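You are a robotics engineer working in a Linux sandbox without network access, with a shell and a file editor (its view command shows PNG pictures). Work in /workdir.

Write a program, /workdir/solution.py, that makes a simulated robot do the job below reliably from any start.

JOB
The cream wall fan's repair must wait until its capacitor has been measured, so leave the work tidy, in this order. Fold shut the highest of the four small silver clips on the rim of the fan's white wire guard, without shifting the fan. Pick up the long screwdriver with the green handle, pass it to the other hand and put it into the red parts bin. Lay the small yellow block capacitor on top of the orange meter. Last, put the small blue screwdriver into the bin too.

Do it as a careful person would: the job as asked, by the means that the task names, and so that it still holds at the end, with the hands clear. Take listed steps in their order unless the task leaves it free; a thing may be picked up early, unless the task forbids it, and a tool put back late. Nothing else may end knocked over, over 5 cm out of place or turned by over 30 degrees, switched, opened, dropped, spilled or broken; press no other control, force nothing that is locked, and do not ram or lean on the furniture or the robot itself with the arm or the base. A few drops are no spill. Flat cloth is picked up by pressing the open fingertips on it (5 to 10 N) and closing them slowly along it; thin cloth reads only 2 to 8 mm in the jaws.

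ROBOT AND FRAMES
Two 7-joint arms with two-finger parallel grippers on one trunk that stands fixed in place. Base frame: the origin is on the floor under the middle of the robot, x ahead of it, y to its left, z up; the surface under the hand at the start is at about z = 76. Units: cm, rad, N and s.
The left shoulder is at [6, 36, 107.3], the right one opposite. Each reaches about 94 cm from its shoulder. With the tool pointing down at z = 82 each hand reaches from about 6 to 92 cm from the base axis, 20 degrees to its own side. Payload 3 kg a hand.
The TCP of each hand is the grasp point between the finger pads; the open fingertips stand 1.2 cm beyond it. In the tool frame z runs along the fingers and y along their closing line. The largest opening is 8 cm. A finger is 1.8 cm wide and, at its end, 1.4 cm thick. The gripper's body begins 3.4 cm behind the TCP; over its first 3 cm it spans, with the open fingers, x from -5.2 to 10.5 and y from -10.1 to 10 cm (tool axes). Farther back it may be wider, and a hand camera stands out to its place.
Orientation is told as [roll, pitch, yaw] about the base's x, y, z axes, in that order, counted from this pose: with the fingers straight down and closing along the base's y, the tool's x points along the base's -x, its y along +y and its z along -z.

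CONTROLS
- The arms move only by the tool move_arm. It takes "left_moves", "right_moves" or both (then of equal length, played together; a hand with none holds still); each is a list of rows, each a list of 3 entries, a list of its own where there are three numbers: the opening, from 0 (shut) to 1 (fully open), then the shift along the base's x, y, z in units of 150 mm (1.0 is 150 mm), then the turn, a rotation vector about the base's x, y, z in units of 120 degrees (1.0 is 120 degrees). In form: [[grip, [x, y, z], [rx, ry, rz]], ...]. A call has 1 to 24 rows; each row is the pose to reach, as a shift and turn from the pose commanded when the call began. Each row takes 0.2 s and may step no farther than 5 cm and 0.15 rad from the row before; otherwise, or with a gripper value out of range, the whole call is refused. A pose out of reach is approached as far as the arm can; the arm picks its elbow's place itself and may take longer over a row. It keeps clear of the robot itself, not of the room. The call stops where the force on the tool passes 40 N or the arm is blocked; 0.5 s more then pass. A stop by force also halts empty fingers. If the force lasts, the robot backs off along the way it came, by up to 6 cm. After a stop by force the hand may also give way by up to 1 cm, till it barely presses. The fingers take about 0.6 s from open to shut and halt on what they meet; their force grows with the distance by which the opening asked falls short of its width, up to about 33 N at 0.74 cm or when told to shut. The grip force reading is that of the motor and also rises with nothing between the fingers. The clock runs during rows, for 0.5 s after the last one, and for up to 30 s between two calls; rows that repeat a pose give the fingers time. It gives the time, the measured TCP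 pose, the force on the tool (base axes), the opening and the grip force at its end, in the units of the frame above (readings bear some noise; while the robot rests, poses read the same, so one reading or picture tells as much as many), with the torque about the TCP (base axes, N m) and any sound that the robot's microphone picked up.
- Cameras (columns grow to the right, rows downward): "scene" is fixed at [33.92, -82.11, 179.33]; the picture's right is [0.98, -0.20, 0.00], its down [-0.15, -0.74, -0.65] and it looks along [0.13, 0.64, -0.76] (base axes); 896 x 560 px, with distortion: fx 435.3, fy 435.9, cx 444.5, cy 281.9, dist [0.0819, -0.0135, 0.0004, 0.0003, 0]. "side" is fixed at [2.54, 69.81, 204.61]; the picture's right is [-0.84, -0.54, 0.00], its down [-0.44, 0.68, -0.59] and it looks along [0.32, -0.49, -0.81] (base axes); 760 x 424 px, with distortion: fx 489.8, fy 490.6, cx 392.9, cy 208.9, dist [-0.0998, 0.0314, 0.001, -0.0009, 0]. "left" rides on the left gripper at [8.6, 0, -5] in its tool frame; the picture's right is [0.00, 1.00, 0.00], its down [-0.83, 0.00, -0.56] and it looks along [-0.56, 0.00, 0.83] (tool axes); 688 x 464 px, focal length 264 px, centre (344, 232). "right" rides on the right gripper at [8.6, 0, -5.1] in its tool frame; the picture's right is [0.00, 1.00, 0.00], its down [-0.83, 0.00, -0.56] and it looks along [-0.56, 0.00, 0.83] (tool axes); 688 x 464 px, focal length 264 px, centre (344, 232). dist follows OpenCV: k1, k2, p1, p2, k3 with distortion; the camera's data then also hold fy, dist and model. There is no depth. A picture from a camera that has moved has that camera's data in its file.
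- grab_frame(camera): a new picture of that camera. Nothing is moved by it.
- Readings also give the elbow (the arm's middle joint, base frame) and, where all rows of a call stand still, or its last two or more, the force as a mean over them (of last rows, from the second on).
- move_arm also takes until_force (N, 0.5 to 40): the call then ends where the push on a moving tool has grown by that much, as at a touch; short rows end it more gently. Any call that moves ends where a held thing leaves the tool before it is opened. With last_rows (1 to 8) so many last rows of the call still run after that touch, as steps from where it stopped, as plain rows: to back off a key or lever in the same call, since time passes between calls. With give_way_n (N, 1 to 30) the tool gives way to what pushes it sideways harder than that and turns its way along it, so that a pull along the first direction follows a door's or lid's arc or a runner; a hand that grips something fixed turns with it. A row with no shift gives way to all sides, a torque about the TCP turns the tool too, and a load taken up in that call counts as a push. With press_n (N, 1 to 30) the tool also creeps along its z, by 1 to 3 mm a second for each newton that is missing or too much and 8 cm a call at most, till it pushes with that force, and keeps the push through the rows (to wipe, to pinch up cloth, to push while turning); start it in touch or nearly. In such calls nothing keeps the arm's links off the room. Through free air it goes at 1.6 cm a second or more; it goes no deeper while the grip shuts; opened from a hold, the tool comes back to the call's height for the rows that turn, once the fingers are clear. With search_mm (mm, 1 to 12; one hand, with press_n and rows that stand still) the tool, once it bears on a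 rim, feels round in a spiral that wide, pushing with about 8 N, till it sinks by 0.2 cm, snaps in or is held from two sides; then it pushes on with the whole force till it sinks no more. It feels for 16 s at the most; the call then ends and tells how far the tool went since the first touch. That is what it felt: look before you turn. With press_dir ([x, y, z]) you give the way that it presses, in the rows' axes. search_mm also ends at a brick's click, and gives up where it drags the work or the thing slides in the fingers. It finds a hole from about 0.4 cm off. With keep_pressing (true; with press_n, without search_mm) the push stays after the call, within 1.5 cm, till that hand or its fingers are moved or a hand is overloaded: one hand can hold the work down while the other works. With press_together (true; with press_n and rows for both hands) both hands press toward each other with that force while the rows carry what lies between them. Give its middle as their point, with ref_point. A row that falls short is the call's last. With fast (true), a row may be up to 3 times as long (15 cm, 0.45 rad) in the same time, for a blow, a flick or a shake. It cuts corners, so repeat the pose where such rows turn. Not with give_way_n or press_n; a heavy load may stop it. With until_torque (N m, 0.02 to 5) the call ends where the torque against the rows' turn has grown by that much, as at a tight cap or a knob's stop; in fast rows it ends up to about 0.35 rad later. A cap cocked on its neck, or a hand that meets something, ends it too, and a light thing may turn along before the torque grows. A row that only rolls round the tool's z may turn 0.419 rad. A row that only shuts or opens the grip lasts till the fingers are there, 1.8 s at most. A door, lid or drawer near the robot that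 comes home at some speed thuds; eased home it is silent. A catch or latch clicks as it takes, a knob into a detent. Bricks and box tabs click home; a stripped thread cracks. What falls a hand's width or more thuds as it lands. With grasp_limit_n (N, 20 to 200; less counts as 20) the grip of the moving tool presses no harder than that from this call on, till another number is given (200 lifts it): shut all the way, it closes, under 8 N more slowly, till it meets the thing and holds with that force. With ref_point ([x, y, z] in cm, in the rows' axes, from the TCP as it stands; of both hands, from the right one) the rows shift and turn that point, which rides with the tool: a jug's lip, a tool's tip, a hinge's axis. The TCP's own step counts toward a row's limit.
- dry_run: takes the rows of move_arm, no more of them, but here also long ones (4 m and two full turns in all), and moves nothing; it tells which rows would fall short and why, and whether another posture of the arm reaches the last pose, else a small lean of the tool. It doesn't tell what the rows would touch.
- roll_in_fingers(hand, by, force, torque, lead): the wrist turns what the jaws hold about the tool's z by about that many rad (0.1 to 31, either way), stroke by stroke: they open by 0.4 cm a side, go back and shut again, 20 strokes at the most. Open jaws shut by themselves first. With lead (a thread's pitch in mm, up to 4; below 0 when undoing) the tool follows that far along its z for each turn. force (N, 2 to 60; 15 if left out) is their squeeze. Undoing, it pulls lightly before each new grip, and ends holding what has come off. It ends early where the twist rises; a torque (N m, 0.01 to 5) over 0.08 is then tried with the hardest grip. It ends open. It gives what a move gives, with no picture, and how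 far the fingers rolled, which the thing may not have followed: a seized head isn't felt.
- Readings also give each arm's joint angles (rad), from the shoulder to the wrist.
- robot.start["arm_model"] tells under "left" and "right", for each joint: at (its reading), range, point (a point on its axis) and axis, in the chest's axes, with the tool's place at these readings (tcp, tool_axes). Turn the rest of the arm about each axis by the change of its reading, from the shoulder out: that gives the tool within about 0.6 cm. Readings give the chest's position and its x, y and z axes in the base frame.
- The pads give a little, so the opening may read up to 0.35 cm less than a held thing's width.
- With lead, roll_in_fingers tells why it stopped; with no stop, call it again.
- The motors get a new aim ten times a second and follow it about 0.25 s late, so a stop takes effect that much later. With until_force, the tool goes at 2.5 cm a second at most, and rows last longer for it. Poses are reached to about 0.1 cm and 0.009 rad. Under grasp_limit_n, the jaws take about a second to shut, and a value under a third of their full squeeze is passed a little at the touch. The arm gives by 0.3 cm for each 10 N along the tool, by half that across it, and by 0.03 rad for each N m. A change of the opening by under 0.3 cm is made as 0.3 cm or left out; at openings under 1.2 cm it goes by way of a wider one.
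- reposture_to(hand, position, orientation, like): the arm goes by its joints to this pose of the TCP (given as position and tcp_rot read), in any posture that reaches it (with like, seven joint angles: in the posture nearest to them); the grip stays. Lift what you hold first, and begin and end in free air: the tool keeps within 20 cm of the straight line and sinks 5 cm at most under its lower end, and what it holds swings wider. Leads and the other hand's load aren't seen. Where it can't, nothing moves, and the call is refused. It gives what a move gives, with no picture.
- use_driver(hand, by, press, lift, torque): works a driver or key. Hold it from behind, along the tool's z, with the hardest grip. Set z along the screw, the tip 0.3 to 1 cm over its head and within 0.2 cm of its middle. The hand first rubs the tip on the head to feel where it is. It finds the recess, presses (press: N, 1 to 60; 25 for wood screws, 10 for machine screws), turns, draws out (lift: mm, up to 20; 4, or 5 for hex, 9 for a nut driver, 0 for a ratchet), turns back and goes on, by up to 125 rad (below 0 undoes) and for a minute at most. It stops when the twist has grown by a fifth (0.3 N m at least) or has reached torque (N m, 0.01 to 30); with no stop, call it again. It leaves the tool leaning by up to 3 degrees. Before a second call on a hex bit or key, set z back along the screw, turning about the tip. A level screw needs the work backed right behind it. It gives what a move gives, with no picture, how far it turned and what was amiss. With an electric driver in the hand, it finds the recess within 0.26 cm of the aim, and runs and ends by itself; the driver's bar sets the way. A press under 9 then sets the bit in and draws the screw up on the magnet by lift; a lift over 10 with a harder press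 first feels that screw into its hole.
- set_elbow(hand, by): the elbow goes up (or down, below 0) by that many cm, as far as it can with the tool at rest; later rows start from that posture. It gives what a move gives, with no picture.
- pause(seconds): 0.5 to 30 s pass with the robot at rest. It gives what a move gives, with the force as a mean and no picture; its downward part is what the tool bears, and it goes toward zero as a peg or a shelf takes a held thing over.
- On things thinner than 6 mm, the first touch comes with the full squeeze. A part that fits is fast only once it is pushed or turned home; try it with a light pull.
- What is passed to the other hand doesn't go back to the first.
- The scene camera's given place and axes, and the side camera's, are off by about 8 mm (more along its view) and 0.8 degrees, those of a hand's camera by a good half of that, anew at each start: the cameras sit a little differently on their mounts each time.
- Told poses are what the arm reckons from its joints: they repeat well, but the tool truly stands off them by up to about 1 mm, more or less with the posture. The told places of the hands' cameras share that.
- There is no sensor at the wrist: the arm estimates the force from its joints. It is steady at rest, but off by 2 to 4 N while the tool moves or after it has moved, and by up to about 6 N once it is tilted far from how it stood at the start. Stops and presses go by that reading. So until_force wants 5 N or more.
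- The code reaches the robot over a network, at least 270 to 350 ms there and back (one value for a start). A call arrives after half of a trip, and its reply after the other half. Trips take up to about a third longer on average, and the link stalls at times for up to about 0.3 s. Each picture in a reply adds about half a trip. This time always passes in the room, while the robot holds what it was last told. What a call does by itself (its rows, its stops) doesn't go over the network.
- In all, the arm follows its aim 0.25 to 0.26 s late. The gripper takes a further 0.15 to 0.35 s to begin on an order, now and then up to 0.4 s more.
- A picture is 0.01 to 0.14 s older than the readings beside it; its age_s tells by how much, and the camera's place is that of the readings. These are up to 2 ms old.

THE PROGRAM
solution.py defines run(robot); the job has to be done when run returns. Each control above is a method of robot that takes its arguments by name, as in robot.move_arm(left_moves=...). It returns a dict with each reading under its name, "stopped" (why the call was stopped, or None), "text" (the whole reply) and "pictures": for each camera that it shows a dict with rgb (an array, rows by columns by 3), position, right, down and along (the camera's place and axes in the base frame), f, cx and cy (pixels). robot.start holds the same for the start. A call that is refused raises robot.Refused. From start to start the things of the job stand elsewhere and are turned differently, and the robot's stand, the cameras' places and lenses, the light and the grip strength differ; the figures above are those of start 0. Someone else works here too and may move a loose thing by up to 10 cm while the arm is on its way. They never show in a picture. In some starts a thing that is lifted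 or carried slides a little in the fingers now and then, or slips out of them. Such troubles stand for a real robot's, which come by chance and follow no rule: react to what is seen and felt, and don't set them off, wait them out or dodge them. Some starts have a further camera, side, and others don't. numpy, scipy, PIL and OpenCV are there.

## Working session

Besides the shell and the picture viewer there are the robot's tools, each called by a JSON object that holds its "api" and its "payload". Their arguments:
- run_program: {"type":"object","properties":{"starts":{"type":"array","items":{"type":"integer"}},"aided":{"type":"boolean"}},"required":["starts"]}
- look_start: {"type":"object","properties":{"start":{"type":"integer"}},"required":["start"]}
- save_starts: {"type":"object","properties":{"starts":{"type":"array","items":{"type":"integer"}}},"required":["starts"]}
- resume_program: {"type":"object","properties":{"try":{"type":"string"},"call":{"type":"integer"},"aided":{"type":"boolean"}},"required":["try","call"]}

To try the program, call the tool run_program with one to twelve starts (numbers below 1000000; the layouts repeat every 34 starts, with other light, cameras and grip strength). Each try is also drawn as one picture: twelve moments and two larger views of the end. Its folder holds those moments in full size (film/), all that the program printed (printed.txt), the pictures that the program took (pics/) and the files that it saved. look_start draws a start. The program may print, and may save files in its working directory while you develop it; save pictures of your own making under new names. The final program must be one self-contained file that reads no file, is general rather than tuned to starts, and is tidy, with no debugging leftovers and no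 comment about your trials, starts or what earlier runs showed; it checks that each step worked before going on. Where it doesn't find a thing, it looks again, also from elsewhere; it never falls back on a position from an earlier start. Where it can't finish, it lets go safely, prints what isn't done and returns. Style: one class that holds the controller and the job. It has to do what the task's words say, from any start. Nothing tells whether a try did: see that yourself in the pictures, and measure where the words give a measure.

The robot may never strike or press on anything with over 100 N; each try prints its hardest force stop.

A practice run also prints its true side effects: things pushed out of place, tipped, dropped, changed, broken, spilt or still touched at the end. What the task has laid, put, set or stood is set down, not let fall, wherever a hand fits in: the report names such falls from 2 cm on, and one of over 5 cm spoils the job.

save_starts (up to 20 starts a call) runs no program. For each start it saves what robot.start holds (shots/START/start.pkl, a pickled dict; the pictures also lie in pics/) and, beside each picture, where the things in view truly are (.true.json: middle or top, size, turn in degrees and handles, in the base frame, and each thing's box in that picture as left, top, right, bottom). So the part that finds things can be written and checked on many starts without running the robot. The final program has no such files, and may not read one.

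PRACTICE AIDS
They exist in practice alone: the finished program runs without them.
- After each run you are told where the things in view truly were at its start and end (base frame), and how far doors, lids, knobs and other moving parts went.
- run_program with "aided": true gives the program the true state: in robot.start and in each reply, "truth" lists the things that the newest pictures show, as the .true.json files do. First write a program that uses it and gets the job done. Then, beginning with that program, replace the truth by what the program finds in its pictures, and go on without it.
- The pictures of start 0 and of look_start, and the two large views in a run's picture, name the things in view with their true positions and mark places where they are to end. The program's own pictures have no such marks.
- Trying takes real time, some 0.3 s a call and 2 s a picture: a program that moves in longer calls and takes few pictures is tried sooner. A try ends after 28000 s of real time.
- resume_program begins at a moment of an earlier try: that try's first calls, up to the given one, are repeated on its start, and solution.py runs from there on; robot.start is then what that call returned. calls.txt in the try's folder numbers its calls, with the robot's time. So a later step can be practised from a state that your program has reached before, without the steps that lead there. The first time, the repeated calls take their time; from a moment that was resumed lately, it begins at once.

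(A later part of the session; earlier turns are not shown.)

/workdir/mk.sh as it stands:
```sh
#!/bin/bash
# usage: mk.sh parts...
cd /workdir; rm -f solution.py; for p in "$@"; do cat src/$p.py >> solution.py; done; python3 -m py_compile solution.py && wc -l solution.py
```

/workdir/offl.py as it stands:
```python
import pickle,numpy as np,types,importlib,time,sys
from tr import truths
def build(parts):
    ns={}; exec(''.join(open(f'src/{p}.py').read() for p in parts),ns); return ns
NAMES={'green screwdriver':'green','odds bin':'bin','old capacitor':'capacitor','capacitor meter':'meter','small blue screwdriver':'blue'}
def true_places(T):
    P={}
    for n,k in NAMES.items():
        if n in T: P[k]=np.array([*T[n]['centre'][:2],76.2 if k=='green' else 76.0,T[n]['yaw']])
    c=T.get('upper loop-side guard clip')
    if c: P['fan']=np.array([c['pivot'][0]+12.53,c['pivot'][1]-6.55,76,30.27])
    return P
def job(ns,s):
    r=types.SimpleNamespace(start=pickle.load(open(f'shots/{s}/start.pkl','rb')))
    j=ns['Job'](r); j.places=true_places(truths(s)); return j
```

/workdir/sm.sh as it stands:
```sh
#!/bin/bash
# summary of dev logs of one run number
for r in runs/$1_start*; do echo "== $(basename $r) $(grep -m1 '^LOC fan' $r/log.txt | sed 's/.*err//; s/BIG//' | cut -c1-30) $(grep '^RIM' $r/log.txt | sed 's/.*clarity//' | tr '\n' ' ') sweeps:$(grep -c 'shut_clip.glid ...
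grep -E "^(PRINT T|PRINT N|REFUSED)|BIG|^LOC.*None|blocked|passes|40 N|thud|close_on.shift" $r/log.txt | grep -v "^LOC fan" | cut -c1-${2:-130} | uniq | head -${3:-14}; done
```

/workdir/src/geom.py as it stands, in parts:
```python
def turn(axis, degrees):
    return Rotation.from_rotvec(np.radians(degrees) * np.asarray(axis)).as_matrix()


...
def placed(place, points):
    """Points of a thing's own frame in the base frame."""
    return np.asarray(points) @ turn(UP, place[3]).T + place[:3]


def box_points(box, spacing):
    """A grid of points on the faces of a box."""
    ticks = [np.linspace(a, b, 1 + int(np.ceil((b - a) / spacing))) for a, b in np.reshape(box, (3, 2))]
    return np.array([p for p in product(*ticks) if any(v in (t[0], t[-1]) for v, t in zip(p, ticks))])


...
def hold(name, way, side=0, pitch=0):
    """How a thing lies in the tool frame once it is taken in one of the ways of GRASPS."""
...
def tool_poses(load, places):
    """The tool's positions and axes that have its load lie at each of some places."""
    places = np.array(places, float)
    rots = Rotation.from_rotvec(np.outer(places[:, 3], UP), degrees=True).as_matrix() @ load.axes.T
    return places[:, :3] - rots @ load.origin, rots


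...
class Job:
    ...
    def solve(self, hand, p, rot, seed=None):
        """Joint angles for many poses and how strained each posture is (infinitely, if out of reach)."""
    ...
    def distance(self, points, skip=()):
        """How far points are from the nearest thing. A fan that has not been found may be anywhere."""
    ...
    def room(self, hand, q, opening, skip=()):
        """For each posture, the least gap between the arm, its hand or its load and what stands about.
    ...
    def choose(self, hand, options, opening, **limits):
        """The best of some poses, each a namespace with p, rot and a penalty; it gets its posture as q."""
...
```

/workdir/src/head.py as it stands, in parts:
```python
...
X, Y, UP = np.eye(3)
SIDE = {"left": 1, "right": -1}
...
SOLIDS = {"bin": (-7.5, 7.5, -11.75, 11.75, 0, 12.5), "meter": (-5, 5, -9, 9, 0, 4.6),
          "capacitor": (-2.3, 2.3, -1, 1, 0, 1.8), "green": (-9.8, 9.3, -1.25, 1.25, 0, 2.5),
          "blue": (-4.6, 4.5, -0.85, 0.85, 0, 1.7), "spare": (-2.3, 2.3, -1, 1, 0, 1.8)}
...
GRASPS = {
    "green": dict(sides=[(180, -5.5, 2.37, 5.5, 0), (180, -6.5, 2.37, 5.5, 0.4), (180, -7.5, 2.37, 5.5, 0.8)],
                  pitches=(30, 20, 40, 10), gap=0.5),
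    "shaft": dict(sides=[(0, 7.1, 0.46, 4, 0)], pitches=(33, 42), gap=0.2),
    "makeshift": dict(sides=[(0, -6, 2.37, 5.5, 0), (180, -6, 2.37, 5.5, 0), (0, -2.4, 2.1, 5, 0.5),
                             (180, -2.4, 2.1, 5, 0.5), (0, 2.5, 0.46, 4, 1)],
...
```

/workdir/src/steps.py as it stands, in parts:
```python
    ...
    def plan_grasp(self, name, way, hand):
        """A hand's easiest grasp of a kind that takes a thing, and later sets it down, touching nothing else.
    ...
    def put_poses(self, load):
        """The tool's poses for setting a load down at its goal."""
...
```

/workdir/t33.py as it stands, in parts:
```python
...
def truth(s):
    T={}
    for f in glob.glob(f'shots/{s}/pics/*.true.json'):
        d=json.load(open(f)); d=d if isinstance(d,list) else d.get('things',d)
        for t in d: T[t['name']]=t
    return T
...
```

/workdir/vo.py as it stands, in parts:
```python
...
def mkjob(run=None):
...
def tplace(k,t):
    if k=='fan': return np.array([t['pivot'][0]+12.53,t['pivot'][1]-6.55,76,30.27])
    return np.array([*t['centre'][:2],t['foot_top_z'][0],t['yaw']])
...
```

```bash
cd /workdir && cp -r src src_v4 && cat t26.py && cat > t35.py <<'E'
from t33 import *
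import sys
NAMES={'green screwdriver':'green','odds bin':'bin','old capacitor':'capacitor','capacitor meter':'meter','small blue screwdriver':'blue','new black capacitor':'spare','upper loop-side guard clip':'fan'}
def layout(s):
    j=mkjob()
    for h in SIDE: j.state[h+'_joint angles']=j.parked[h][0]
    T=truth(s); j.places={NAMES[k]:tplace(NAMES[k],t) for k,t in T.items() if k in NAMES}
    j.places.setdefault('fan',np.array([95,30,76,30.]))
    return j
if __name__=='__main__':
  for s in range(34):
    j=layout(s); out=[]
    for name in ('green','capacitor','blue'):
        if name not in j.places: out.append('-'); continue
        gs=[j.plan_grasp(name,name,h) for h in SIDE]
        out.append([None if g is None else round(float(g.cost),1) for g in gs])
        if name=='green': del j.places['green']
    print(s,out,j.places['meter'].round().tolist(),j.places['bin'].round().tolist())
E
python3 t35.py
```

```text
# how often is a dropped or moved thing graspable
from offl import *
import collections
ns=build(['head','geom','motion','cam','vis','steps']); globals().update({k:v for k,v in ns.items() if not k.startswith('__') and k not in('run',)})
def edge(j): f=j.places['fan']; return f[0]-71.5,f[1]-66
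def cases(kind,n,seed=0):
    rng=np.random.default_rng(seed); J={}
    while n:
        s=int(rng.integers(34)); j=job(ns,s)
        if len(j.places)<6: continue
        name=kind.split('_')[0]; a=j.places[name][:2].copy(); b=j.places[GOALS[name]][:2]
        if kind=='green_taker': a=np.array([66+(j.places['fan'][0]>100)*6,-15+(j.places['fan'][0]>100)*6]); j.keeper='left'; j.passed=True
        if kind=='green_giver': b=np.array([66,-15])
        if kind.endswith('moved'):
            t=rng.uniform(0,6.28); xy=a+rng.uniform(5,10)*np.array([np.cos(t),np.sin(t)]); yaw=j.places[name][3]+rng.normal()*15
        else: xy=a+(b-a)*np.clip(rng.uniform(-0.4,1.3),0,1)+rng.normal(size=2)*4.5; yaw=rng.uniform(0,360)
        P=np.array([*xy,76,yaw]); del j.places[name]
        if name=='blue': j.places.pop('green',0)
        if name=='capacitor': j.places.pop('green',0)
        pts=placed(P,box_points(SOLIDS[name],1.5))
        ex,ey=edge(j)
        if j.distance(pts).min()<(1.5 if kind.endswith('moved') else 0) or xy[0]<ex+1 or xy[1]<ey+1: continue
        j.places[name]=P; n-=1; yield s,j,name
if __name__=='__main__':
  for kind in sys.argv[2:]:
    c=collections.Counter(); t=time.time(); bad=[]
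    for s,j,name in cases(kind,int(sys.argv[1])):
        hands=[j.taker] if j.taker else SIDE
        ok=any(j.plan_grasp(name,h) for h in hands); c[ok]+=1
        if not ok: bad.append((s,j.places[name][[0,1,3]].round().astype(int).tolist(),round(float(j.distance(j.middle(name)[None]+UP,[name])[0]),1)))
    print(kind,dict(c),'%.0fs'%(time.time()-t),bad[:14])
0 [[None, 0.4], [1.6, 0.9], [None, 1.2]] [30.0, 23.0, 76.0, -54.0] [36.0, -24.0, 76.0, -90.0]
1 [[None, 0.2], [1.4, 1.8], [8.0, 2.4]] [40.0, 25.0, 76.0, -52.0] [44.0, -10.0, 76.0, -17.0]
2 [[None, 0.2], [2.9, 6.0], [13.0, 0.4]] [33.0, 34.0, 76.0, 14.0] [39.0, -18.0, 76.0, -74.0]
3 [[None, 0.2], [4.4, 3.5], [None, 3.9]] [32.0, 15.0, 76.0, 108.0] [39.0, -17.0, 76.0, 27.0]
4 [[None, 0.2], [1.1, 0.2], [2.7, 3.6]] [29.0, 10.0, 76.0, -9.0] [30.0, -20.0, 76.0, -5.0]
5 [[None, 0.3], [0.9, 1.6], [8.6, 2.6]] [45.0, 22.0, 76.0, 156.0] [43.0, -18.0, 76.0, 27.0]
6 [[None, 0.3], [2.2, 2.4], [6.0, 1.7]] [47.0, 22.0, 76.0, 146.0] [43.0, -8.0, 76.0, 177.0]
7 [[3.8, 0.3], [1.3, 2.2], [None, 2.9]] [42.0, 31.0, 76.0, 64.0] [32.0, -18.0, 76.0, 101.0]
8 [[None, 0.3], [2.7, 8.2], [3.0, 0.6]] [41.0, 37.0, 76.0, 68.0] [46.0, -2.0, 76.0, 8.0]
9 [[None, 0.3], [0.9, 2.0], [4.7, 0.9]] [49.0, 20.0, 76.0, -17.0] [37.0, -32.0, 76.0, 14.0]
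10 [[None, 0.3], [1.3, 1.3], [7.2, 2.3]] [37.0, 17.0, 76.0, 14.0] [32.0, -22.0, 76.0, -10.0]
11 [[None, 0.2], [2.9, 2.3], [4.3, 0.3]] [41.0, 29.0, 76.0, 161.0] [34.0, -2.0, 76.0, 107.0]
12 [[None, 0.2], [3.1, 5.1], [5.4, 0.6]] [45.0, 30.0, 76.0, -60.0] [39.0, -14.0, 76.0, -85.0]
13 [[None, 0.3], [3.0, 6.1], [4.0, 2.7]] [46.0, 38.0, 76.0, 44.0] [45.0, -13.0, 76.0, -157.0]
14 [[None, 0.2], [1.1, 6.8], [6.8, 5.0]] [45.0, 43.0, 76.0, 29.0] [44.0, -17.0, 76.0, -89.0]
15 [[None, 0.2], [2.5, 1.9], [None, None]] [31.0, 29.0, 76.0, 38.0] [43.0, -21.0, 76.0, -5.0]
16 [[2.7, 0.2], [8.6, 7.0], [3.1, 3.0]] [44.0, 38.0, 76.0, 111.0] [30.0, -0.0, 76.0, -179.0]
17 [[None, 0.3], [2.0, 1.5], [11.5, 0.5]] [42.0, 28.0, 76.0, 178.0] [33.0, -16.0, 76.0, -154.0]
18 [[None, 0.4], [3.5, 4.7], [None, 4.8]] [36.0, 27.0, 76.0, 90.0] [35.0, -20.0, 76.0, -178.0]
19 [[None, 0.2], [6.0, 6.9], [7.8, 6.7]] [40.0, 10.0, 76.0, 0.0] [37.0, -15.0, 76.0, 0.0]
20 [[None, 0.2], [2.8, 8.2], [4.2, 1.7]] [38.0, 41.0, 76.0, 158.0] [39.0, -4.0, 76.0, 177.0]
21 [[None, 0.3], [1.3, 0.6], [None, 3.7]] [36.0, 19.0, 76.0, 18.0] [40.0, -23.0, 76.0, 92.0]
22 [[None, 0.3], [2.3, 6.9], [8.1, 3.3]] [46.0, 37.0, 76.0, -3.0] [43.0, -18.0, 76.0, 122.0]
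23 [[None, 0.3], [5.8, 4.8], [4.6, 0.5]] [42.0, 32.0, 76.0, 21.0] [40.0, -8.0, 76.0, -159.0]
24 [[4.5, 0.2], [1.8, 2.7], [8.5, 3.2]] [43.0, 31.0, 76.0, 49.0] [36.0, -14.0, 76.0, -24.0]
25 [[None, 0.3], [0.1, None], [None, 2.7]] [53.0, 42.0, 76.0, -84.0] [40.0, -18.0, 76.0, -23.0]
26 [[None, 0.2], [2.6, 2.3], [5.2, 0.6]] [36.0, 20.0, 76.0, 42.0] [36.0, -12.0, 76.0, -78.0]
27 [[None, 0.2], [1.4, 1.9], [12.0, 2.0]] [33.0, 23.0, 76.0, -32.0] [34.0, -21.0, 76.0, 122.0]
28 [[None, 0.3], [0.6, None], [3.7, 1.2]] [51.0, 44.0, 76.0, -120.0] [50.0, -8.0, 76.0, 166.0]
29 [[None, 1.3], [0.3, 1.5], [9.8, 0.3]] [48.0, 28.0, 76.0, -16.0] [54.0, -18.0, 76.0, -91.0]
30 [[None, 0.3], [3.3, 3.2], [None, 1.3]] [38.0, 20.0, 76.0, -143.0] [34.0, -16.0, 76.0, 17.0]
31 [[0.7, 0.2], [2.1, 10.5], [6.5, 0.7]] [28.0, 43.0, 76.0, 177.0] [32.0, -14.0, 76.0, 3.0]
32 [[None, 0.3], [2.1, 5.9], [13.1, 4.4]] [40.0, 39.0, 76.0, 102.0] [30.0, -18.0, 76.0, 73.0]
33 [[None, 1.1], [0.1, 9.4], [3.5, 1.3]] [64.0, 27.0, 76.0, -166.0] [46.0, -6.0, 76.0, 166.0]
```

```bash
cd /workdir && ls runs | grep -E "start(15|49)$"; for r in $(ls -d runs/*_start15 | tail -2); do echo $r; grep -E "PRINT|STEP|LOC blue" $r/log.txt | cut -c1-150; done; cat > t36.py <<'E'
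from t35 import *
j=layout(15); print(j.places)
del j.places['green']
for h in SIDE:
    l=hold('blue','blue')
    try: print(h,j.choose(h,j.put_poses(l),4.6,skip=['blue','bench','arm','bin','green']).cost)
    except RuntimeError as e: print(e)
print((j.places['blue'][:3]-j.places['bin'][:3])@turn(UP,j.places['bin'][3]))
E
python3 t36.py
```

```text
010_start15
012_start15
029_start15
030_start15
runs/029_start15
STEP find the things
LOC blue [29.9, -24.9, 76.0, 296.5] err [0.08, 0.09, 0.0, -1.45] [(0.95, 30, -25, 297), (0.9, 30, -25, 295), (0.83, 28, -21, 474)]
STEP shut the clip
STEP pass the green screwdriver over and put it in the bin
PRINT inject B
PRINT Trying to pass the green screwdriver over and put it in the bin: the green left the right hand.
PRINT inject A
PRINT Trying to pass the green screwdriver over and put it in the bin: the green left the left hand.
PRINT Trying to pass the green screwdriver over and put it in the bin: the left hand has no clear way there.
PRINT Trying to pass the green screwdriver over and put it in the bin: the left hand has no clear way there.
PRINT Trying to pass the green screwdriver over and put it in the bin: the left hand has no clear way there.
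PRINT Trying to pass the green screwdriver over and put it in the bin: the left hand has no clear way there.
PRINT Trying to pass the green screwdriver over and put it in the bin: the left hand has no clear way there.
STEP take the hands clear
STEP take the hands clear
PRINT Not done: pass the green screwdriver over and put it in the bin; lay the capacitor on the meter; put the blue screwdriver in the bin.
runs/030_start15
{'fan': array([91.53, 25.95, 76.  , 30.27]), 'green': array([ 83.2, -20.3,  76.2,  11. ]), 'bin': array([ 43., -21.,  76.,  -5.]), 'capacitor': array([  25.7,    6.2,   76. , -146. ]), 'meter': array([30.6, 29. , 76. , 38. ]), 'blue': array([ 29.8, -25. ,  76. , -62. ])}
left 0.8133889005561927
right 0.07759955761062617
[-12.80114704  -5.1352346    0.        ]grep: runs/030_start15/log.txt: No such file or directory
```

```bash
cd /workdir && cat > t37.py <<'E'
from t35 import *
rng=np.random.default_rng(1); bad=[]; n=0
for s in range(34):
    for k in range(5):
        j=layout(s); del j.places['green']
        a=rng.uniform(0,6.28); d=np.array([np.cos(a),np.sin(a),0,0])*rng.uniform(5,10); M=j.places.pop('meter')+d
        if j.distance(placed(M,box_points(SOLIDS['meter'],1.5))).min()<1: continue
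        j.places['meter']=M; n+=1
        gs=[j.plan_grasp('capacitor','capacitor',h) for h in SIDE]
        c=min([g.cost for g in gs if g],default=np.inf)
        if c>8: bad.append((s,M.round().tolist(),round(float(c),1)))
print(n,bad)
E
python3 t37.py; ./mk.sh head geom motion cam vis steps dev
```

```text
Still running in the background as job /tmp/bash_jobs.1000/dc670419171d (pid 9553).
```

{"api": "run_program", "payload": {"starts": [4,10,15,16,19,20,25,28,31,32], "aided": true}}

```text
start 4: the program ran to its end; ended at 383 s after 148 calls; force stops 0; side effects: none; picture: runs/032_start4/film.png
truly, at the start (base frame, cm): upper loop-side guard clip middle [78.3, 32.6, 106.0], turned to 80.0 degrees (shut 0.0, open 80.0); green screwdriver middle [83.2, -20.3, 77.4], turned 11.0 degrees; odds bin middle [29.6, -20.5, 82.2], turned -5.0 degrees; old capacitor middle [42.5, 0.8, 76.9], turned -170.0 degrees; capacitor meter middle [28.6, 10.2, 78.3], turned -9.0 degrees; small blue screwdriver middle [46.6, -20.4, 76.8], turned 15.0 degrees
truly, at the end (base frame, cm): green screwdriver middle [63.9, 15.0, 77.4], turned -120.0 degrees; odds bin middle [29.6, -20.5, 82.2], turned -5.0 degrees; old capacitor middle [42.5, 0.8, 76.9], turned -170.0 degrees; capacitor meter middle [28.6, 10.2, 78.3], turned -9.0 degrees; small blue screwdriver middle [46.6, -20.4, 76.8], turned 15.0 degrees
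truly, parts that move: upper loop-side guard clip turns from 0 (shut) to 80 (open) degrees: 80 at the start, 0.1 to 80 on the way, 0.1 at the end; fan head turns from 0 (shut) to 35 (open) degrees: 0.1 at the start, 0.1 to 0.1 on the way, 0.1 at the end; meter test key slides from 0 (shut) to 2 (open) mm: -0 at the start, -0 to -0 on the way, -0 at the end; pliers handle turns from 0 (shut) to 32 (open) degrees: 0.2 at the start, 0.2 to 0.2 on the way, 0.2 at the end; meter needle turns from 0 (shut) to 90 (open) degrees: 0 at the start, 0 to 0 on the way, 0 at the end; fan rotor turns from 0 (shut) to 360 (open) degrees: -0 at the start, -0.1 to -0 on the way, -0.1 at the end; fan tilt joint turns from 0 (shut) to 25 (open) degrees: -0 at the start, -0 to -0 on the way, -0 at the end; lower loop-side guard clip turns from 0 (shut) to 80 (open) degrees: 80 at the start, 80 to 80 on the way, 80 at the end
Trying to pass the green screwdriver over and put it in the bin: the left hand has no clear way there.
Trying to pass the green screwdriver over and put it in the bin: the left hand has no clear way there.
Trying to pass the green screwdriver over and put it in the bin: the left hand has no clear way there.
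Trying to pass the green screwdriver over and put it in the bin: the left hand has no clear way there.
Trying to pass the green screwdriver over and put it in the bin: the left hand has no clear way there.
Not done: pass the green screwdriver over and put it in the bin; lay the capacitor on the meter; put the blue screwdriver in the bin.

start 10: the program ran to its end; ended at 371 s after 125 calls; force stops 0; side effects: none; picture: runs/032_start10/film.png
truly, at the start (base frame, cm): upper loop-side guard clip middle [78.3, 27.6, 106.0], turned to 80.0 degrees (shut 0.0, open 80.0); green screwdriver middle [83.2, -25.3, 77.4], turned 11.0 degrees; odds bin middle [31.5, -22.0, 82.2], turned -10.0 degrees; old capacitor middle [25.1, -3.9, 76.9], turned -117.0 degrees; capacitor meter middle [37.0, 16.8, 78.3], turned 14.0 degrees; small blue screwdriver middle [48.8, -33.9, 76.8], turned 87.0 degrees
truly, at the end (base frame, cm): upper loop-side guard clip middle [79.2, 27.9, 106.3], turned to 0.1 degrees (shut 0.0, open 80.0); green screwdriver middle [42.5, -29.5, 77.2], turned -91.0 degrees; odds bin middle [31.5, -22.0, 82.2], turned -10.0 degrees; old capacitor middle [25.1, -3.9, 76.9], turned -117.0 degrees; capacitor meter middle [37.0, 16.8, 78.3], turned 14.0 degrees; small blue screwdriver middle [48.8, -33.9, 76.8], turned 87.0 degrees
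truly, parts that move: upper loop-side guard clip turns from 0 (shut) to 80 (open) degrees: 80 at the start, 0.1 to 80 on the way, 0.1 at the end; fan head turns from 0 (shut) to 35 (open) degrees: 0.1 at the start, 0.1 to 0.1 on the way, 0.1 at the end; pliers handle turns from 0 (shut) to 32 (open) degrees: 0.2 at the start, 0.2 to 0.3 on the way, 0.3 at the end; meter test key slides from 0 (shut) to 2 (open) mm: -0 at the start, -0 to -0 on the way, -0 at the end; meter needle turns from 0 (shut) to 90 (open) degrees: 0 at the start, 0 to 0 on the way, 0 at the end; fan rotor turns from 0 (shut) to 360 (open) degrees: -0 at the start, -0 to -0 on the way, 0 at the end; fan tilt joint turns from 0 (shut) to 25 (open) degrees: -0 at the start, -0 to -0 on the way, 0 at the end; upper neck-side guard clip turns from 0 (shut) to 80 (open) degrees: 80 at the start, 80 to 80 on the way, 80 at the end
Trying to pass the green screwdriver over and put it in the bin: the green left the right hand.
Trying to pass the green screwdriver over and put it in the bin: the green left the right hand.
Trying to pass the green screwdriver over and put it in the bin: the green left the left hand.
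Trying to pass the green screwdriver over and put it in the bin: the left hand has no clear way there.
Trying to pass the green screwdriver over and put it in the bin: the left hand has no clear way there.
Trying to pass the green screwdriver over and put it in the bin: the left hand has no clear way there.
Trying to pass the green screwdriver over and put it in the bin: the left hand has no clear way there.
Trying to pass the green screwdriver over and put it in the bin: the left hand has no clear way there.
Not done: pass the green screwdriver over and put it in the bin; lay the capacitor on the meter; put the blue screwdriver in the bin.

start 15: the program ran to its end; ended at 373 s after 132 calls; force stops 0; side effects: none; picture: runs/032_start15/film.png
truly, at the start (base frame, cm): upper loop-side guard clip middle [78.3, 32.6, 106.0], turned to 80.0 degrees (shut 0.0, open 80.0); green screwdriver middle [83.2, -20.3, 77.4], turned 11.0 degrees; odds bin middle [43.0, -21.0, 82.2], turned -5.0 degrees; old capacitor middle [25.7, 6.2, 76.9], turned -146.0 degrees; capacitor meter middle [30.6, 29.0, 78.3], turned 38.0 degrees; small blue screwdriver middle [29.8, -25.0, 76.8], turned -62.0 degrees
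truly, at the end (base frame, cm): green screwdriver middle [43.0, -21.4, 77.6], turned -95.0 degrees; odds bin middle [43.0, -21.0, 82.2], turned -5.0 degrees; old capacitor middle [30.2, 29.0, 80.5], turned -143.0 degrees; capacitor meter middle [30.6, 29.0, 78.3], turned 38.0 degrees; small blue screwdriver middle [29.8, -25.0, 76.8], turned -62.0 degrees
truly, parts that move: upper loop-side guard clip turns from 0 (shut) to 80 (open) degrees: 80 at the start, 0.1 to 80 on the way, 0.1 at the end; fan head turns from 0 (shut) to 35 (open) degrees: 0.1 at the start, 0.1 to 0.1 on the way, 0.1 at the end; pliers handle turns from 0 (shut) to 32 (open) degrees: 0.2 at the start, 0.2 to 0.2 on the way, 0.2 at the end; meter test key slides from 0 (shut) to 2 (open) mm: -0 at the start, -0 to -0 on the way, -0 at the end; meter needle turns from 0 (shut) to 90 (open) degrees: 0 at the start, 0 to 0 on the way, 0 at the end; fan rotor turns from 0 (shut) to 360 (open) degrees: -0 at the start, -0.1 to -0 on the way, -0.1 at the end; fan tilt joint turns from 0 (shut) to 25 (open) degrees: -0 at the start, -0 to -0 on the way, -0 at the end; upper neck-side guard clip turns from 0 (shut) to 80 (open) degrees: 80 at the start, 80 to 80 on the way, 80 at the end
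Trying to put the blue screwdriver in the bin: the right hand has no clear way there.
Trying to put the blue screwdriver in the bin: the right hand has no clear way there.
Trying to put the blue screwdriver in the bin: the right hand has no clear way there.
Trying to put the blue screwdriver in the bin: the right hand has no clear way there.
Trying to put the blue screwdriver in the bin: the right hand has no clear way there.
Not done: put the blue screwdriver in the bin.

start 16: the program ran to its end; ended at 440 s after 159 calls; force stops 0; side effects: none; picture: runs/032_start16/film.png
truly, at the start (base frame, cm): upper loop-side guard clip middle [78.3, 37.6, 106.0], turned to 80.0 degrees (shut 0.0, open 80.0); green screwdriver middle [83.2, -15.3, 77.4], turned 11.0 degrees; odds bin middle [29.6, -0.5, 82.2], turned -179.0 degrees; old capacitor middle [31.7, 15.6, 76.9], turned 112.0 degrees; capacitor meter middle [43.7, 37.7, 78.3], turned 111.0 degrees; small blue screwdriver middle [41.9, -19.4, 76.8], turned 44.0 degrees; meter needle middle [40.8, 35.1, 79.8], turned to 0.0 degrees (shut 0.0, open 90.0); meter test key middle [50.4, 40.3, 79.8], slid to -0.0 (shut 0.0, open 0.2)
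truly, at the end (base frame, cm): upper loop-side guard clip middle [79.2, 37.9, 106.3], turned to 0.1 degrees (shut 0.0, open 80.0); green screwdriver middle [29.5, -0.4, 77.6], turned -89.0 degrees; odds bin middle [29.6, -0.5, 82.2], turned -179.0 degrees; old capacitor middle [43.7, 36.8, 80.5], turned -71.0 degrees; capacitor meter middle [43.7, 37.7, 78.3], turned 111.0 degrees; small blue screwdriver middle [27.8, 1.7, 78.4], turned -3.0 degrees
truly, parts that move: upper loop-side guard clip turns from 0 (shut) to 80 (open) degrees: 80 at the start, 0.1 to 80 on the way, 0.1 at the end; meter needle turns from 0 (shut) to 90 (open) degrees: 0 at the start, 0 to 0 on the way, 0 at the end; meter test key slides from 0 (shut) to 2 (open) mm: -0 at the start, -0 to -0 on the way, -0 at the end; pliers handle turns from 0 (shut) to 32 (open) degrees: 0.2 at the start, 0.2 to 0.2 on the way, 0.2 at the end; fan head turns from 0 (shut) to 35 (open) degrees: 0.1 at the start, 0.1 to 0.1 on the way, 0.1 at the end; fan rotor turns from 0 (shut) to 360 (open) degrees: -0 at the start, -0.1 to -0 on the way, -0.1 at the end; fan tilt joint turns from 0 (shut) to 25 (open) degrees: -0 at the start, -0 to -0 on the way, -0 at the end; upper neck-side guard clip turns from 0 (shut) to 80 (open) degrees: 80 at the start, 80 to 80 on the way, 80 at the end
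Trying to lay the capacitor on the meter: the right arm found no way.
All done.

start 19: the program ran to its end; ended at 416 s after 146 calls; force stops 0; side effects: none; picture: runs/032_start19/film.png
truly, at the start (base frame, cm): upper loop-side guard clip middle [78.3, 32.6, 106.0], turned to 80.0 degrees (shut 0.0, open 80.0); green screwdriver middle [83.2, -20.3, 77.4], turned 11.0 degrees; odds bin middle [37.0, -15.0, 82.2], turned 0.0 degrees; old capacitor middle [47.3, -8.7, 76.9], turned -106.0 degrees; capacitor meter middle [40.5, 10.4, 78.3], turned 0.0 degrees; small blue screwdriver middle [35.5, -34.6, 76.8], turned 43.0 degrees; red motor lead middle [75.5, 20.3, 83.2]
truly, at the end (base frame, cm): upper loop-side guard clip middle [79.2, 32.9, 106.3], turned to 0.1 degrees (shut 0.0, open 80.0); green screwdriver middle [37.1, -14.8, 77.6], turned -91.0 degrees; odds bin middle [37.0, -15.0, 82.2], turned 0.0 degrees; old capacitor middle [40.3, 10.8, 80.8], turned -11.0 degrees; capacitor meter middle [40.5, 10.5, 78.3], turned 0.0 degrees; small blue screwdriver middle [34.8, -17.3, 77.7], turned 5.0 degrees
truly, parts that move: upper loop-side guard clip turns from 0 (shut) to 80 (open) degrees: 80 at the start, 0.1 to 80 on the way, 0.1 at the end; fan head turns from 0 (shut) to 35 (open) degrees: 0.1 at the start, 0.1 to 0.1 on the way, 0.1 at the end; meter test key slides from 0 (shut) to 2 (open) mm: -0 at the start, -0 to -0 on the way, -0 at the end; pliers handle turns from 0 (shut) to 32 (open) degrees: 0.2 at the start, 0.2 to 0.2 on the way, 0.2 at the end; fan rotor turns from 0 (shut) to 360 (open) degrees: -0 at the start, -0 to -0 on the way, -0 at the end; fan tilt joint turns from 0 (shut) to 25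 (open) degrees: -0 at the start, -0 to -0 on the way, -0 at the end; meter needle turns from 0 (shut) to 90 (open) degrees: 0 at the start, 0 to 0 on the way, 0 at the end; upper neck-side guard clip turns from 0 (shut) to 80 (open) degrees: 80 at the start, 80 to 80 on the way, 80 at the end
All done.

start 20: the program ran to its end; ended at 471 s after 171 calls; force stops 0; side effects: none; picture: runs/032_start20/film.png
truly, at the start (base frame, cm): upper loop-side guard clip middle [78.3, 32.6, 106.0], turned to 80.0 degrees (shut 0.0, open 80.0); green screwdriver middle [83.2, -20.3, 77.4], turned 11.0 degrees; odds bin middle [38.8, -3.5, 82.2], turned 177.0 degrees; old capacitor middle [29.2, 25.7, 76.9], turned -89.0 degrees; capacitor meter middle [37.6, 40.9, 78.3], turned 158.0 degrees; small blue screwdriver middle [39.5, -40.5, 76.8], turned -96.0 degrees; meter test key middle [40.3, 47.6, 79.8], slid to -0.0 (shut 0.0, open 0.2); meter needle middle [37.5, 37.0, 79.8], turned to 0.0 degrees (shut 0.0, open 90.0)
truly, at the end (base frame, cm): upper loop-side guard clip middle [79.2, 32.9, 106.3], turned to 0.1 degrees (shut 0.0, open 80.0); green screwdriver middle [41.5, -3.9, 77.6], turned -79.0 degrees; odds bin middle [38.8, -3.5, 82.2], turned 177.0 degrees; old capacitor middle [37.7, 40.5, 80.5], turned -23.0 degrees; capacitor meter middle [37.6, 40.9, 78.3], turned 158.0 degrees; small blue screwdriver middle [36.2, -2.4, 77.1], turned 24.0 degrees
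truly, parts that move: upper loop-side guard clip turns from 0 (shut) to 80 (open) degrees: 80 at the start, 0.1 to 80 on the way, 0.1 at the end; meter test key slides from 0 (shut) to 2 (open) mm: -0 at the start, -0 to -0 on the way, -0 at the end; meter needle turns from 0 (shut) to 90 (open) degrees: 0 at the start, 0 to 0 on the way, 0 at the end; fan head turns from 0 (shut) to 35 (open) degrees: 0.1 at the start, 0.1 to 0.1 on the way, 0.1 at the end; pliers handle turns from 0 (shut) to 32 (open) degrees: 0.2 at the start, 0.2 to 0.2 on the way, 0.2 at the end; fan rotor turns from 0 (shut) to 360 (open) degrees: -0 at the start, -0 to -0 on the way, -0 at the end; fan tilt joint turns from 0 (shut) to 25 (open) degrees: -0 at the start, -0 to -0 on the way, -0 at the end; upper neck-side guard clip turns from 0 (shut) to 80 (open) degrees: 80 at the start, 80 to 80 on the way, 80 at the end
Trying to put the blue screwdriver in the bin: the blue is not between the fingers.
Trying to put the blue screwdriver in the bin: the right arm found no way.
All done.

start 25: the program ran to its end; ended at 417 s after 150 calls; force stops 0; side effects: none; picture: runs/032_start25/film.png
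truly, at the start (base frame, cm): upper loop-side guard clip middle [83.3, 32.6, 106.0], turned to 80.0 degrees (shut 0.0, open 80.0); green screwdriver middle [88.2, -20.3, 77.4], turned 11.0 degrees; odds bin middle [40.4, -17.8, 82.2], turned -23.0 degrees; old capacitor middle [50.3, 4.7, 76.9], turned -69.0 degrees; capacitor meter middle [52.8, 41.5, 78.3], turned -84.0 degrees; small blue screwdriver middle [37.7, -42.3, 76.8], turned -160.0 degrees
truly, at the end (base frame, cm): upper loop-side guard clip middle [84.3, 32.9, 106.3], turned to 0.1 degrees (shut 0.0, open 80.0); green screwdriver middle [40.1, -18.3, 77.6], turned -112.0 degrees; odds bin middle [40.4, -17.8, 82.2], turned -23.0 degrees; old capacitor middle [53.0, 41.6, 80.5], turned 96.0 degrees; capacitor meter middle [52.8, 41.5, 78.3], turned -84.0 degrees; small blue screwdriver middle [37.4, -19.2, 77.7], turned -17.0 degrees
truly, parts that move: upper loop-side guard clip turns from 0 (shut) to 80 (open) degrees: 80 at the start, 0.1 to 80 on the way, 0.1 at the end; pliers handle turns from 0 (shut) to 32 (open) degrees: 0.2 at the start, 0.2 to 0.2 on the way, 0.2 at the end; meter test key slides from 0 (shut) to 2 (open) mm: -0 at the start, -0 to -0 on the way, -0 at the end; fan head turns from 0 (shut) to 35 (open) degrees: 0.1 at the start, 0.1 to 0.1 on the way, 0.1 at the end; fan rotor turns from 0 (shut) to 360 (open) degrees: -0 at the start, -0 to -0 on the way, -0 at the end; fan tilt joint turns from 0 (shut) to 25 (open) degrees: -0 at the start, -0 to -0 on the way, -0 at the end; lower loop-side guard clip turns from 0 (shut) to 80 (open) degrees: 80 at the start, 80 to 80 on the way, 80 at the end; meter needle turns from 0 (shut) to 90 (open) degrees: 0 at the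 start, 0 to 0 on the way, 0 at the end
All done.

start 28: the program ran to its end; ended at 388 s after 142 calls; force stops 0; side effects: none; picture: runs/032_start28/film.png
truly, at the start (base frame, cm): upper loop-side guard clip middle [88.3, 42.6, 106.0], turned to 80.0 degrees (shut 0.0, open 80.0); green screwdriver middle [93.2, -10.3, 77.4], turned 11.0 degrees; odds bin middle [50.2, -8.5, 82.2], turned 166.0 degrees; old capacitor middle [53.1, 11.6, 76.9], turned -70.0 degrees; capacitor meter middle [51.0, 43.5, 78.3], turned -120.0 degrees; small blue screwdriver middle [39.7, -33.7, 76.8], turned 70.0 degrees
truly, at the end (base frame, cm): green screwdriver middle [50.4, -8.2, 77.6], turned -104.0 degrees; odds bin middle [50.2, -8.5, 82.2], turned 166.0 degrees; old capacitor middle [51.3, 43.3, 80.5], turned -119.0 degrees; capacitor meter middle [51.0, 43.5, 78.3], turned -120.0 degrees; small blue screwdriver middle [49.0, -5.4, 78.3], turned -15.0 degrees
truly, parts that move: upper loop-side guard clip turns from 0 (shut) to 80 (open) degrees: 80 at the start, 0.1 to 80 on the way, 0.1 at the end; meter test key slides from 0 (shut) to 2 (open) mm: -0 at the start, -0 to -0 on the way, -0 at the end; fan head turns from 0 (shut) to 35 (open) degrees: 0.1 at the start, 0.1 to 0.1 on the way, 0.1 at the end; fan rotor turns from 0 (shut) to 360 (open) degrees: -0 at the start, -0.1 to -0 on the way, -0.1 at the end; fan tilt joint turns from 0 (shut) to 25 (open) degrees: -0 at the start, -0 to -0 on the way, -0 at the end; upper neck-side guard clip turns from 0 (shut) to 80 (open) degrees: 80 at the start, 80 to 80 on the way, 80 at the end; fan speed knob turns from 0 (shut) to 135 (open) degrees: 0 at the start, 0 to 0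 on the way, 0 at the end; meter needle turns from 0 (shut) to 90 (open) degrees: 0 at the start, 0 to 0 on the way, 0 at the end
All done.

start 31: the program ran to its end; ended at 434 s after 155 calls; force stops 0; side effects: none; picture: runs/032_start31/film.png
truly, at the start (base frame, cm): upper loop-side guard clip middle [73.3, 37.6, 106.0], turned to 80.0 degrees (shut 0.0, open 80.0); green screwdriver middle [78.2, -15.3, 77.4], turned 11.0 degrees; odds bin middle [32.4, -13.5, 82.2], turned 3.0 degrees; old capacitor middle [42.0, 19.6, 76.9], turned -125.0 degrees; capacitor meter middle [27.8, 42.9, 78.3], turned 177.0 degrees; small blue screwdriver middle [43.4, -37.9, 76.8], turned 56.0 degrees; meter test key middle [28.1, 50.1, 79.8], slid to -0.0 (shut 0.0, open 0.2)
truly, at the end (base frame, cm): green screwdriver middle [29.8, -13.5, 77.6], turned -86.0 degrees; odds bin middle [32.4, -13.5, 82.2], turned 3.0 degrees; old capacitor middle [27.6, 42.5, 80.5], turned 177.0 degrees; capacitor meter middle [27.8, 42.9, 78.3], turned 177.0 degrees; small blue screwdriver middle [30.1, -16.9, 78.6], turned 1.0 degrees
truly, parts that move: upper loop-side guard clip turns from 0 (shut) to 80 (open) degrees: 80 at the start, 0.1 to 80 on the way, 0.1 at the end; meter test key slides from 0 (shut) to 2 (open) mm: -0 at the start, -0 to -0 on the way, -0 at the end; fan head turns from 0 (shut) to 35 (open) degrees: 0.1 at the start, 0.1 to 0.1 on the way, 0.1 at the end; pliers handle turns from 0 (shut) to 32 (open) degrees: 0.2 at the start, 0.2 to 0.2 on the way, 0.2 at the end; meter needle turns from 0 (shut) to 90 (open) degrees: 0 at the start, 0 to 0 on the way, 0 at the end; fan rotor turns from 0 (shut) to 360 (open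) degrees: -0 at the start, -0 to -0 on the way, -0 at the end; fan tilt joint turns from 0 (shut) to 25 (open) degrees: -0 at the start, -0 to -0 on the way, -0 at the end; upper neck-side guard clip turns from 0 (shut) to 80 (open) degrees: 80 at the start, 80 to 80 on the way, 80 at the end
All done.

start 32: the program ran to its end; ended at 430 s after 153 calls; force stops 0; side effects: small blue screwdriver was let fall 4 cm into its place; picture: runs/032_start32/film.png
truly, at the start (base frame, cm): upper loop-side guard clip middle [73.3, 27.7, 106.0], turned to 80.0 degrees (shut 0.0, open 80.0); green screwdriver middle [78.2, -25.2, 77.4], turned 11.0 degrees; odds bin middle [30.0, -17.8, 82.2], turned 73.0 degrees; old capacitor middle [35.0, -0.6, 76.9], turned 89.0 degrees; capacitor meter middle [39.9, 39.3, 78.3], turned 102.0 degrees; small blue screwdriver middle [31.6, -39.1, 76.8], turned 134.0 degrees
truly, at the end (base frame, cm): green screwdriver middle [29.9, -17.9, 77.6], turned 163.0 degrees; odds bin middle [30.0, -17.8, 82.2], turned 73.0 degrees; old capacitor middle [39.8, 38.8, 80.5], turned -80.0 degrees; capacitor meter middle [39.9, 39.3, 78.3], turned 102.0 degrees; small blue screwdriver middle [32.4, -20.9, 78.3], turned 86.0 degrees
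truly, parts that move: upper loop-side guard clip turns from 0 (shut) to 80 (open) degrees: 80 at the start, -0 to 80 on the way, -0 at the end; fan head turns from 0 (shut) to 35 (open) degrees: 0.1 at the start, 0.1 to 0.1 on the way, 0.1 at the end; fan rotor turns from 0 (shut) to 360 (open) degrees: -0 at the start, -0.1 to -0 on the way, -0.1 at the end; fan tilt joint turns from 0 (shut) to 25 (open) degrees: -0 at the start, -0 to -0 on the way, -0 at the end; pliers handle turns from 0 (shut) to 32 (open) degrees: 0.2 at the start, 0.2 to 0.2 on the way, 0.2 at the end; meter test key slides from 0 (shut) to 2 (open) mm: -0 at the start, -0 to -0 on the way, -0 at the end; meter needle turns from 0 (shut) to 90 (open) degrees: 0 at the start, 0 to 0 on the way, 0 at the end; upper neck-side guard clip turns from 0 (shut) to 80 (open) degrees: 80 at the start, 80 to 80 on the way, 80 at the end
All done.
```

```bash
cd /workdir && cat /tmp/bash_jobs.1000/dc670419171d/stdout; ls runs/032_start4 | head -8; ls -la runs/032_start4/*.py solution.py 2>/dev/null; grep -c "skew / 14" runs/032_start4/*.py; ./sm.sh 032 150 10
```

```text
153 [(16, [36.0, 44.0, 76.0, 111.0], 8.9), (16, [36.0, 44.0, 76.0, 111.0], 8.8), (16, [47.0, 47.0, 76.0, 111.0], 8.4)]
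1241 solution.py
calls.txt
film
film.png
log.txt
pics
printed.txt
solution.py
v000.pkl
-rw-r--r-- 1 agent agent 69180 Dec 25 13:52 runs/032_start4/solution.py
-rw-r--r-- 1 agent agent 69270 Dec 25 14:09 solution.py
0
== 032_start10  [-0.2, -0.05, 0.0, -0.5] [(0.  1.19 [-0.13  0.03  0.06]  sweeps:7
PRINT Trying to pass the green screwdriver over and put it in the bin: the green left the right hand.
  303 put.travel.carry l [45.6, -23.4, 105.9] F[4, -1, 1] w0.0 q[0.8, 0.4, 0.2, 1.6, 0.6, 0.9, -1.2] stopped in row 5 (left hand): the held thing left
PRINT Trying to pass the green screwdriver over and put it in the bin: the green left the left hand.
PRINT Trying to pass the green screwdriver over and put it in the bin: the left hand has no clear way there.
PRINT Not done: pass the green screwdriver over and put it in the bin; lay the capacitor on the meter; put the blue screwdriver in the bin.
== 032_start15  [0.59, -0.22, 0.0, -1.04] [(0  1.24 [ 0.03 -0.11  0.08]  sweeps:7
LOC bin [43.0, -21.7, 76.0, 355.7] err [-0.03, -0.69, 0.0, 0.68] BIG [(1.07, 43, -22, 356), (1.06, 43, -22, 536), (1.06, 43, -22, 355)]
STILL bin score 0.77 apart 0.77 err [-0.03, -0.69, 0.0, 0.68] BIG
PRINT Trying to put the blue screwdriver in the bin: the right hand has no clear way there.
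PRINT Not done: put the blue screwdriver in the bin.
== 032_start16  [0.47, -0.23, 0.0, -0.75] [(0  1.22 [-0.05 -0.13  0.19]  sweeps:4
REFUSED reposture_to right it found no way there; nothing moved [31.69666917167664, 15.609893312527532, 92.03492424049176]
PRINT Trying to lay the capacitor on the meter: the right arm found no way.
== 032_start19  [0.47, -0.67, 0.0, -2.39]  [(  1.26 [-0.1   0.01  0.06]  sweeps:4
== 032_start20  [0.18, -0.13, 0.0, -0.79] [(0  1.25 [-0.05 -0.04  0.09]  sweeps:4
STILL blue score -0.08 apart 8.70 err [8.96, 1.67, 0.0, 13.75] BIG
PRINT Trying to put the blue screwdriver in the bin: the blue is not between the fingers.
REFUSED reposture_to right it found no way there; nothing moved [31.680088842709125, -38.94731224654469, 91.63544927393616]
PRINT Trying to put the blue screwdriver in the bin: the right arm found no way.
== 032_start25  [0.08, -0.84, 0.0, -0.57]  [(  1.27 [-0.11 -0.05  0.14]  sweeps:4
LOC bin [40.1, -18.4, 76.0, 338.5] err [-0.3, -0.65, 0.0, 1.51] BIG [(1.04, 40, -18, 339), (1.04, 40, -18, 338), (1.03, 40, -18, 338)]
STILL bin score 0.76 apart 0.95 err [-0.3, -0.65, 0.0, 1.51] BIG
== 032_start28  [0.67, -0.22, 0.0, -1.98]  [(  1.30 [-0.01 -0.06  0.06]  sweeps:4
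== 032_start31  [0.58, -0.65, 0.0, -1.62]  [(  1.08 [-0.06 -0.1   0.16]  sweeps:4
LOC meter None  [(0.27, 57, 3, 193), (0.25, 54, -25, 192), (0.21, 57, -5, 347)]
LOC meter None  [(0.3, 54, -25, 193), (0.28, 54, -26, 192), (0.23, 86, -19, 188)]
LOC meter None  [(0.4, 58, 16, 188), (0.36, 73, 24, 327), (0.31, 75, 28, 161)]
== 032_start32  [0.59, -0.79, 0.0, -1.68]  [(  1.30 [-0.1  -0.05  0.14]  sweeps:5
== 032_start4  [1.06, -0.86, 0.0, -2.58]  [(  1.23 [ 0.05 -0.06  0.01]  sweeps:4
LOC spare [50.1, 4.7, 76.0, 95.7] err [0.07, -0.19, 0.0, 5.68] BIG [(0.86, 50, 5, 96), (0.84, 50, 5, 95), (0.36, 56, -20, 15)]
PRINT Trying to pass the green screwdriver over and put it in the bin: the left hand has no clear way there.
PRINT Not done: pass the green screwdriver over and put it in the bin; lay the capacitor on the meter; put the blue screwdriver in the bin.
```

```bash
cd /workdir && cat > t36.py <<'E'
from t35 import *
j=layout(15); del j.places['green']; name=way='blue'; place=j.places[name]
skip=[name,'bench','arm']; outline=box_points(SOLIDS[name],2)
for hand in SIDE:
  for side,(_,along,_,opening,_) in enumerate(GRASPS[way]['sides']):
    for pitch in range(5):
      load=hold(name,way,side,pitch); skews=(-55,-45,-35,-24,24,35,45,55)
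      skewed=[(*placed(place, along * (X - turn(UP, skew) @ X)), place[3] + skew) for skew in skews]
      gaps=[j.distance(placed(t,outline),skip).min() for t in np.array(skewed)]
      p,rot=tool_poses(load,skewed); q,c=j.solve(hand,p,rot); r=j.room(hand,q,opening,skip); q2,c2=j.solve(hand,p+14*UP,rot,q); r2=j.room(hand,q2,opening,skip)
      print(hand,side,GRASPS[way]['pitches'][pitch],' '.join(f'{s}:g{g:.1f} r{a:.1f}/{b:.1f} c{x:.1f}/{y:.1f}' for s,g,a,b,x,y in zip(skews,gaps,r,r2,c,c2) if a>-0.5))
E
timeout 200 python3 t36.py; grep -n -A12 "STEP put the blue" runs/012_start15/log.txt | cut -c1-150 | head -30
```

```text
left 0 15 55:g-0.6 r-0.5/5.4 c0.0/0.0
left 0 5 35:g-0.4 r-0.3/3.8 c0.0/0.0 45:g-0.6 r0.7/4.7 c0.0/0.0 55:g-0.6 r1.0/5.0 c0.0/0.0
left 0 25 
left 0 -8 24:g0.2 r0.2/2.1 c0.0/0.0 35:g-0.4 r1.8/2.6 c0.0/0.0 45:g-0.6 r2.3/3.3 c0.0/0.0 55:g-0.6 r2.5/4.2 c0.1/0.1
left 0 -20 24:g0.2 r1.0/1.7 c0.1/0.0 35:g-0.4 r2.7/1.8 c0.1/0.1 45:g-0.6 r2.7/2.3 c0.1/0.1 55:g-0.6 r2.7/2.8 c0.2/0.2
left 1 15 
left 1 5 
left 1 25 
left 1 -8 
left 1 -20 
right 0 15 55:g-0.6 r-0.5/6.2 c1.5/1.8
right 0 5 35:g-0.4 r-0.3/7.2 c1.7/inf 45:g-0.6 r0.7/6.9 c1.8/inf 55:g-0.6 r1.0/6.4 c1.8/inf
right 0 25 
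right 0 -8 45:g-0.6 r0.2/13.9 cinf/inf
right 0 -20 24:g0.2 r1.0/4.3 c1.8/inf 35:g-0.4 r0.2/17.3 cinf/inf 45:g-0.6 r0.5/19.0 cinf/inf 55:g-0.6 r0.2/27.9 cinf/inf
right 1 15 35:g2.0 r0.2/2.2 cinf/inf
right 1 5 
right 1 25 
right 1 -8 
right 1 -20 
158:STEP put the blue screwdriver in the bin
159-  357 find.look_at.travel.swing r [34.6, -20.2, 104.3] F[0, 0, -1] w8.0 q[0.5, -0.4, -0.0, 2.5, -0.0, 1.4, -0.0] 
160-  [pic 33 right find.look_at]
161-LOC blue [29.9, -24.8, 76.0, 297.7] err [0.05, 0.18, 0.0, -0.3] [(0.85, 30, -25, 298), (0.7, 28, -21, 479)]
162-  364 pick.find.look_at.park.go_to.travel.swing r [30.0, -78.0, 124.1] F[2, -1, 1] w8.0 q[-1.1, -0.2, 0.0, 1.9, -0.0, 1.5, -1.1] 
163-  370 pick.find.look_at.travel.swing l [37.7, -15.2, 114.3] F[1, 1, 0] w8.0 q[0.9, -0.0, 0.1, 2.0, -0.2, 0.9, -2.5] 
164-  [pic 34 left pick.find.look_at]
165-LOC bin [43.0, -21.1, 76.0, 715.3] err [0.02, -0.06, 0.0, 0.3] [(0.86, 43, -21, 715), (0.83, 43, -19, 896), (0.83, 43, -19, 895)]
166-  377 pick.travel.swing l [28.4, -22.1, 91.5] F[2, 0, -1] w8.0 q[1.2, 0.4, -0.0, 2.0, -0.2, 0.7, 0.9] 
167-  [pic 35 left pick]
168-LOC blue [30.0, -25.0, 76.0, 299.0] err [0.17, -0.02, 0.0, 1.01] [(0.93, 30, -25, 299), (0.76, 28, -22, 478)]
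169-  380 pick.grip l [28.4, -22.1, 91.5] F[2, 0, -1] w4.6 q[1.2, 0.4, -0.0, 2.0, -0.2, 0.7, 0.9] 
170-  384 pick.glide l [28.4, -22.2, 81.5] F[1, 2, -2] w4.6 q[1.2, 0.6, -0.0, 2.0, -0.2, 0.5, 0.9] 
```

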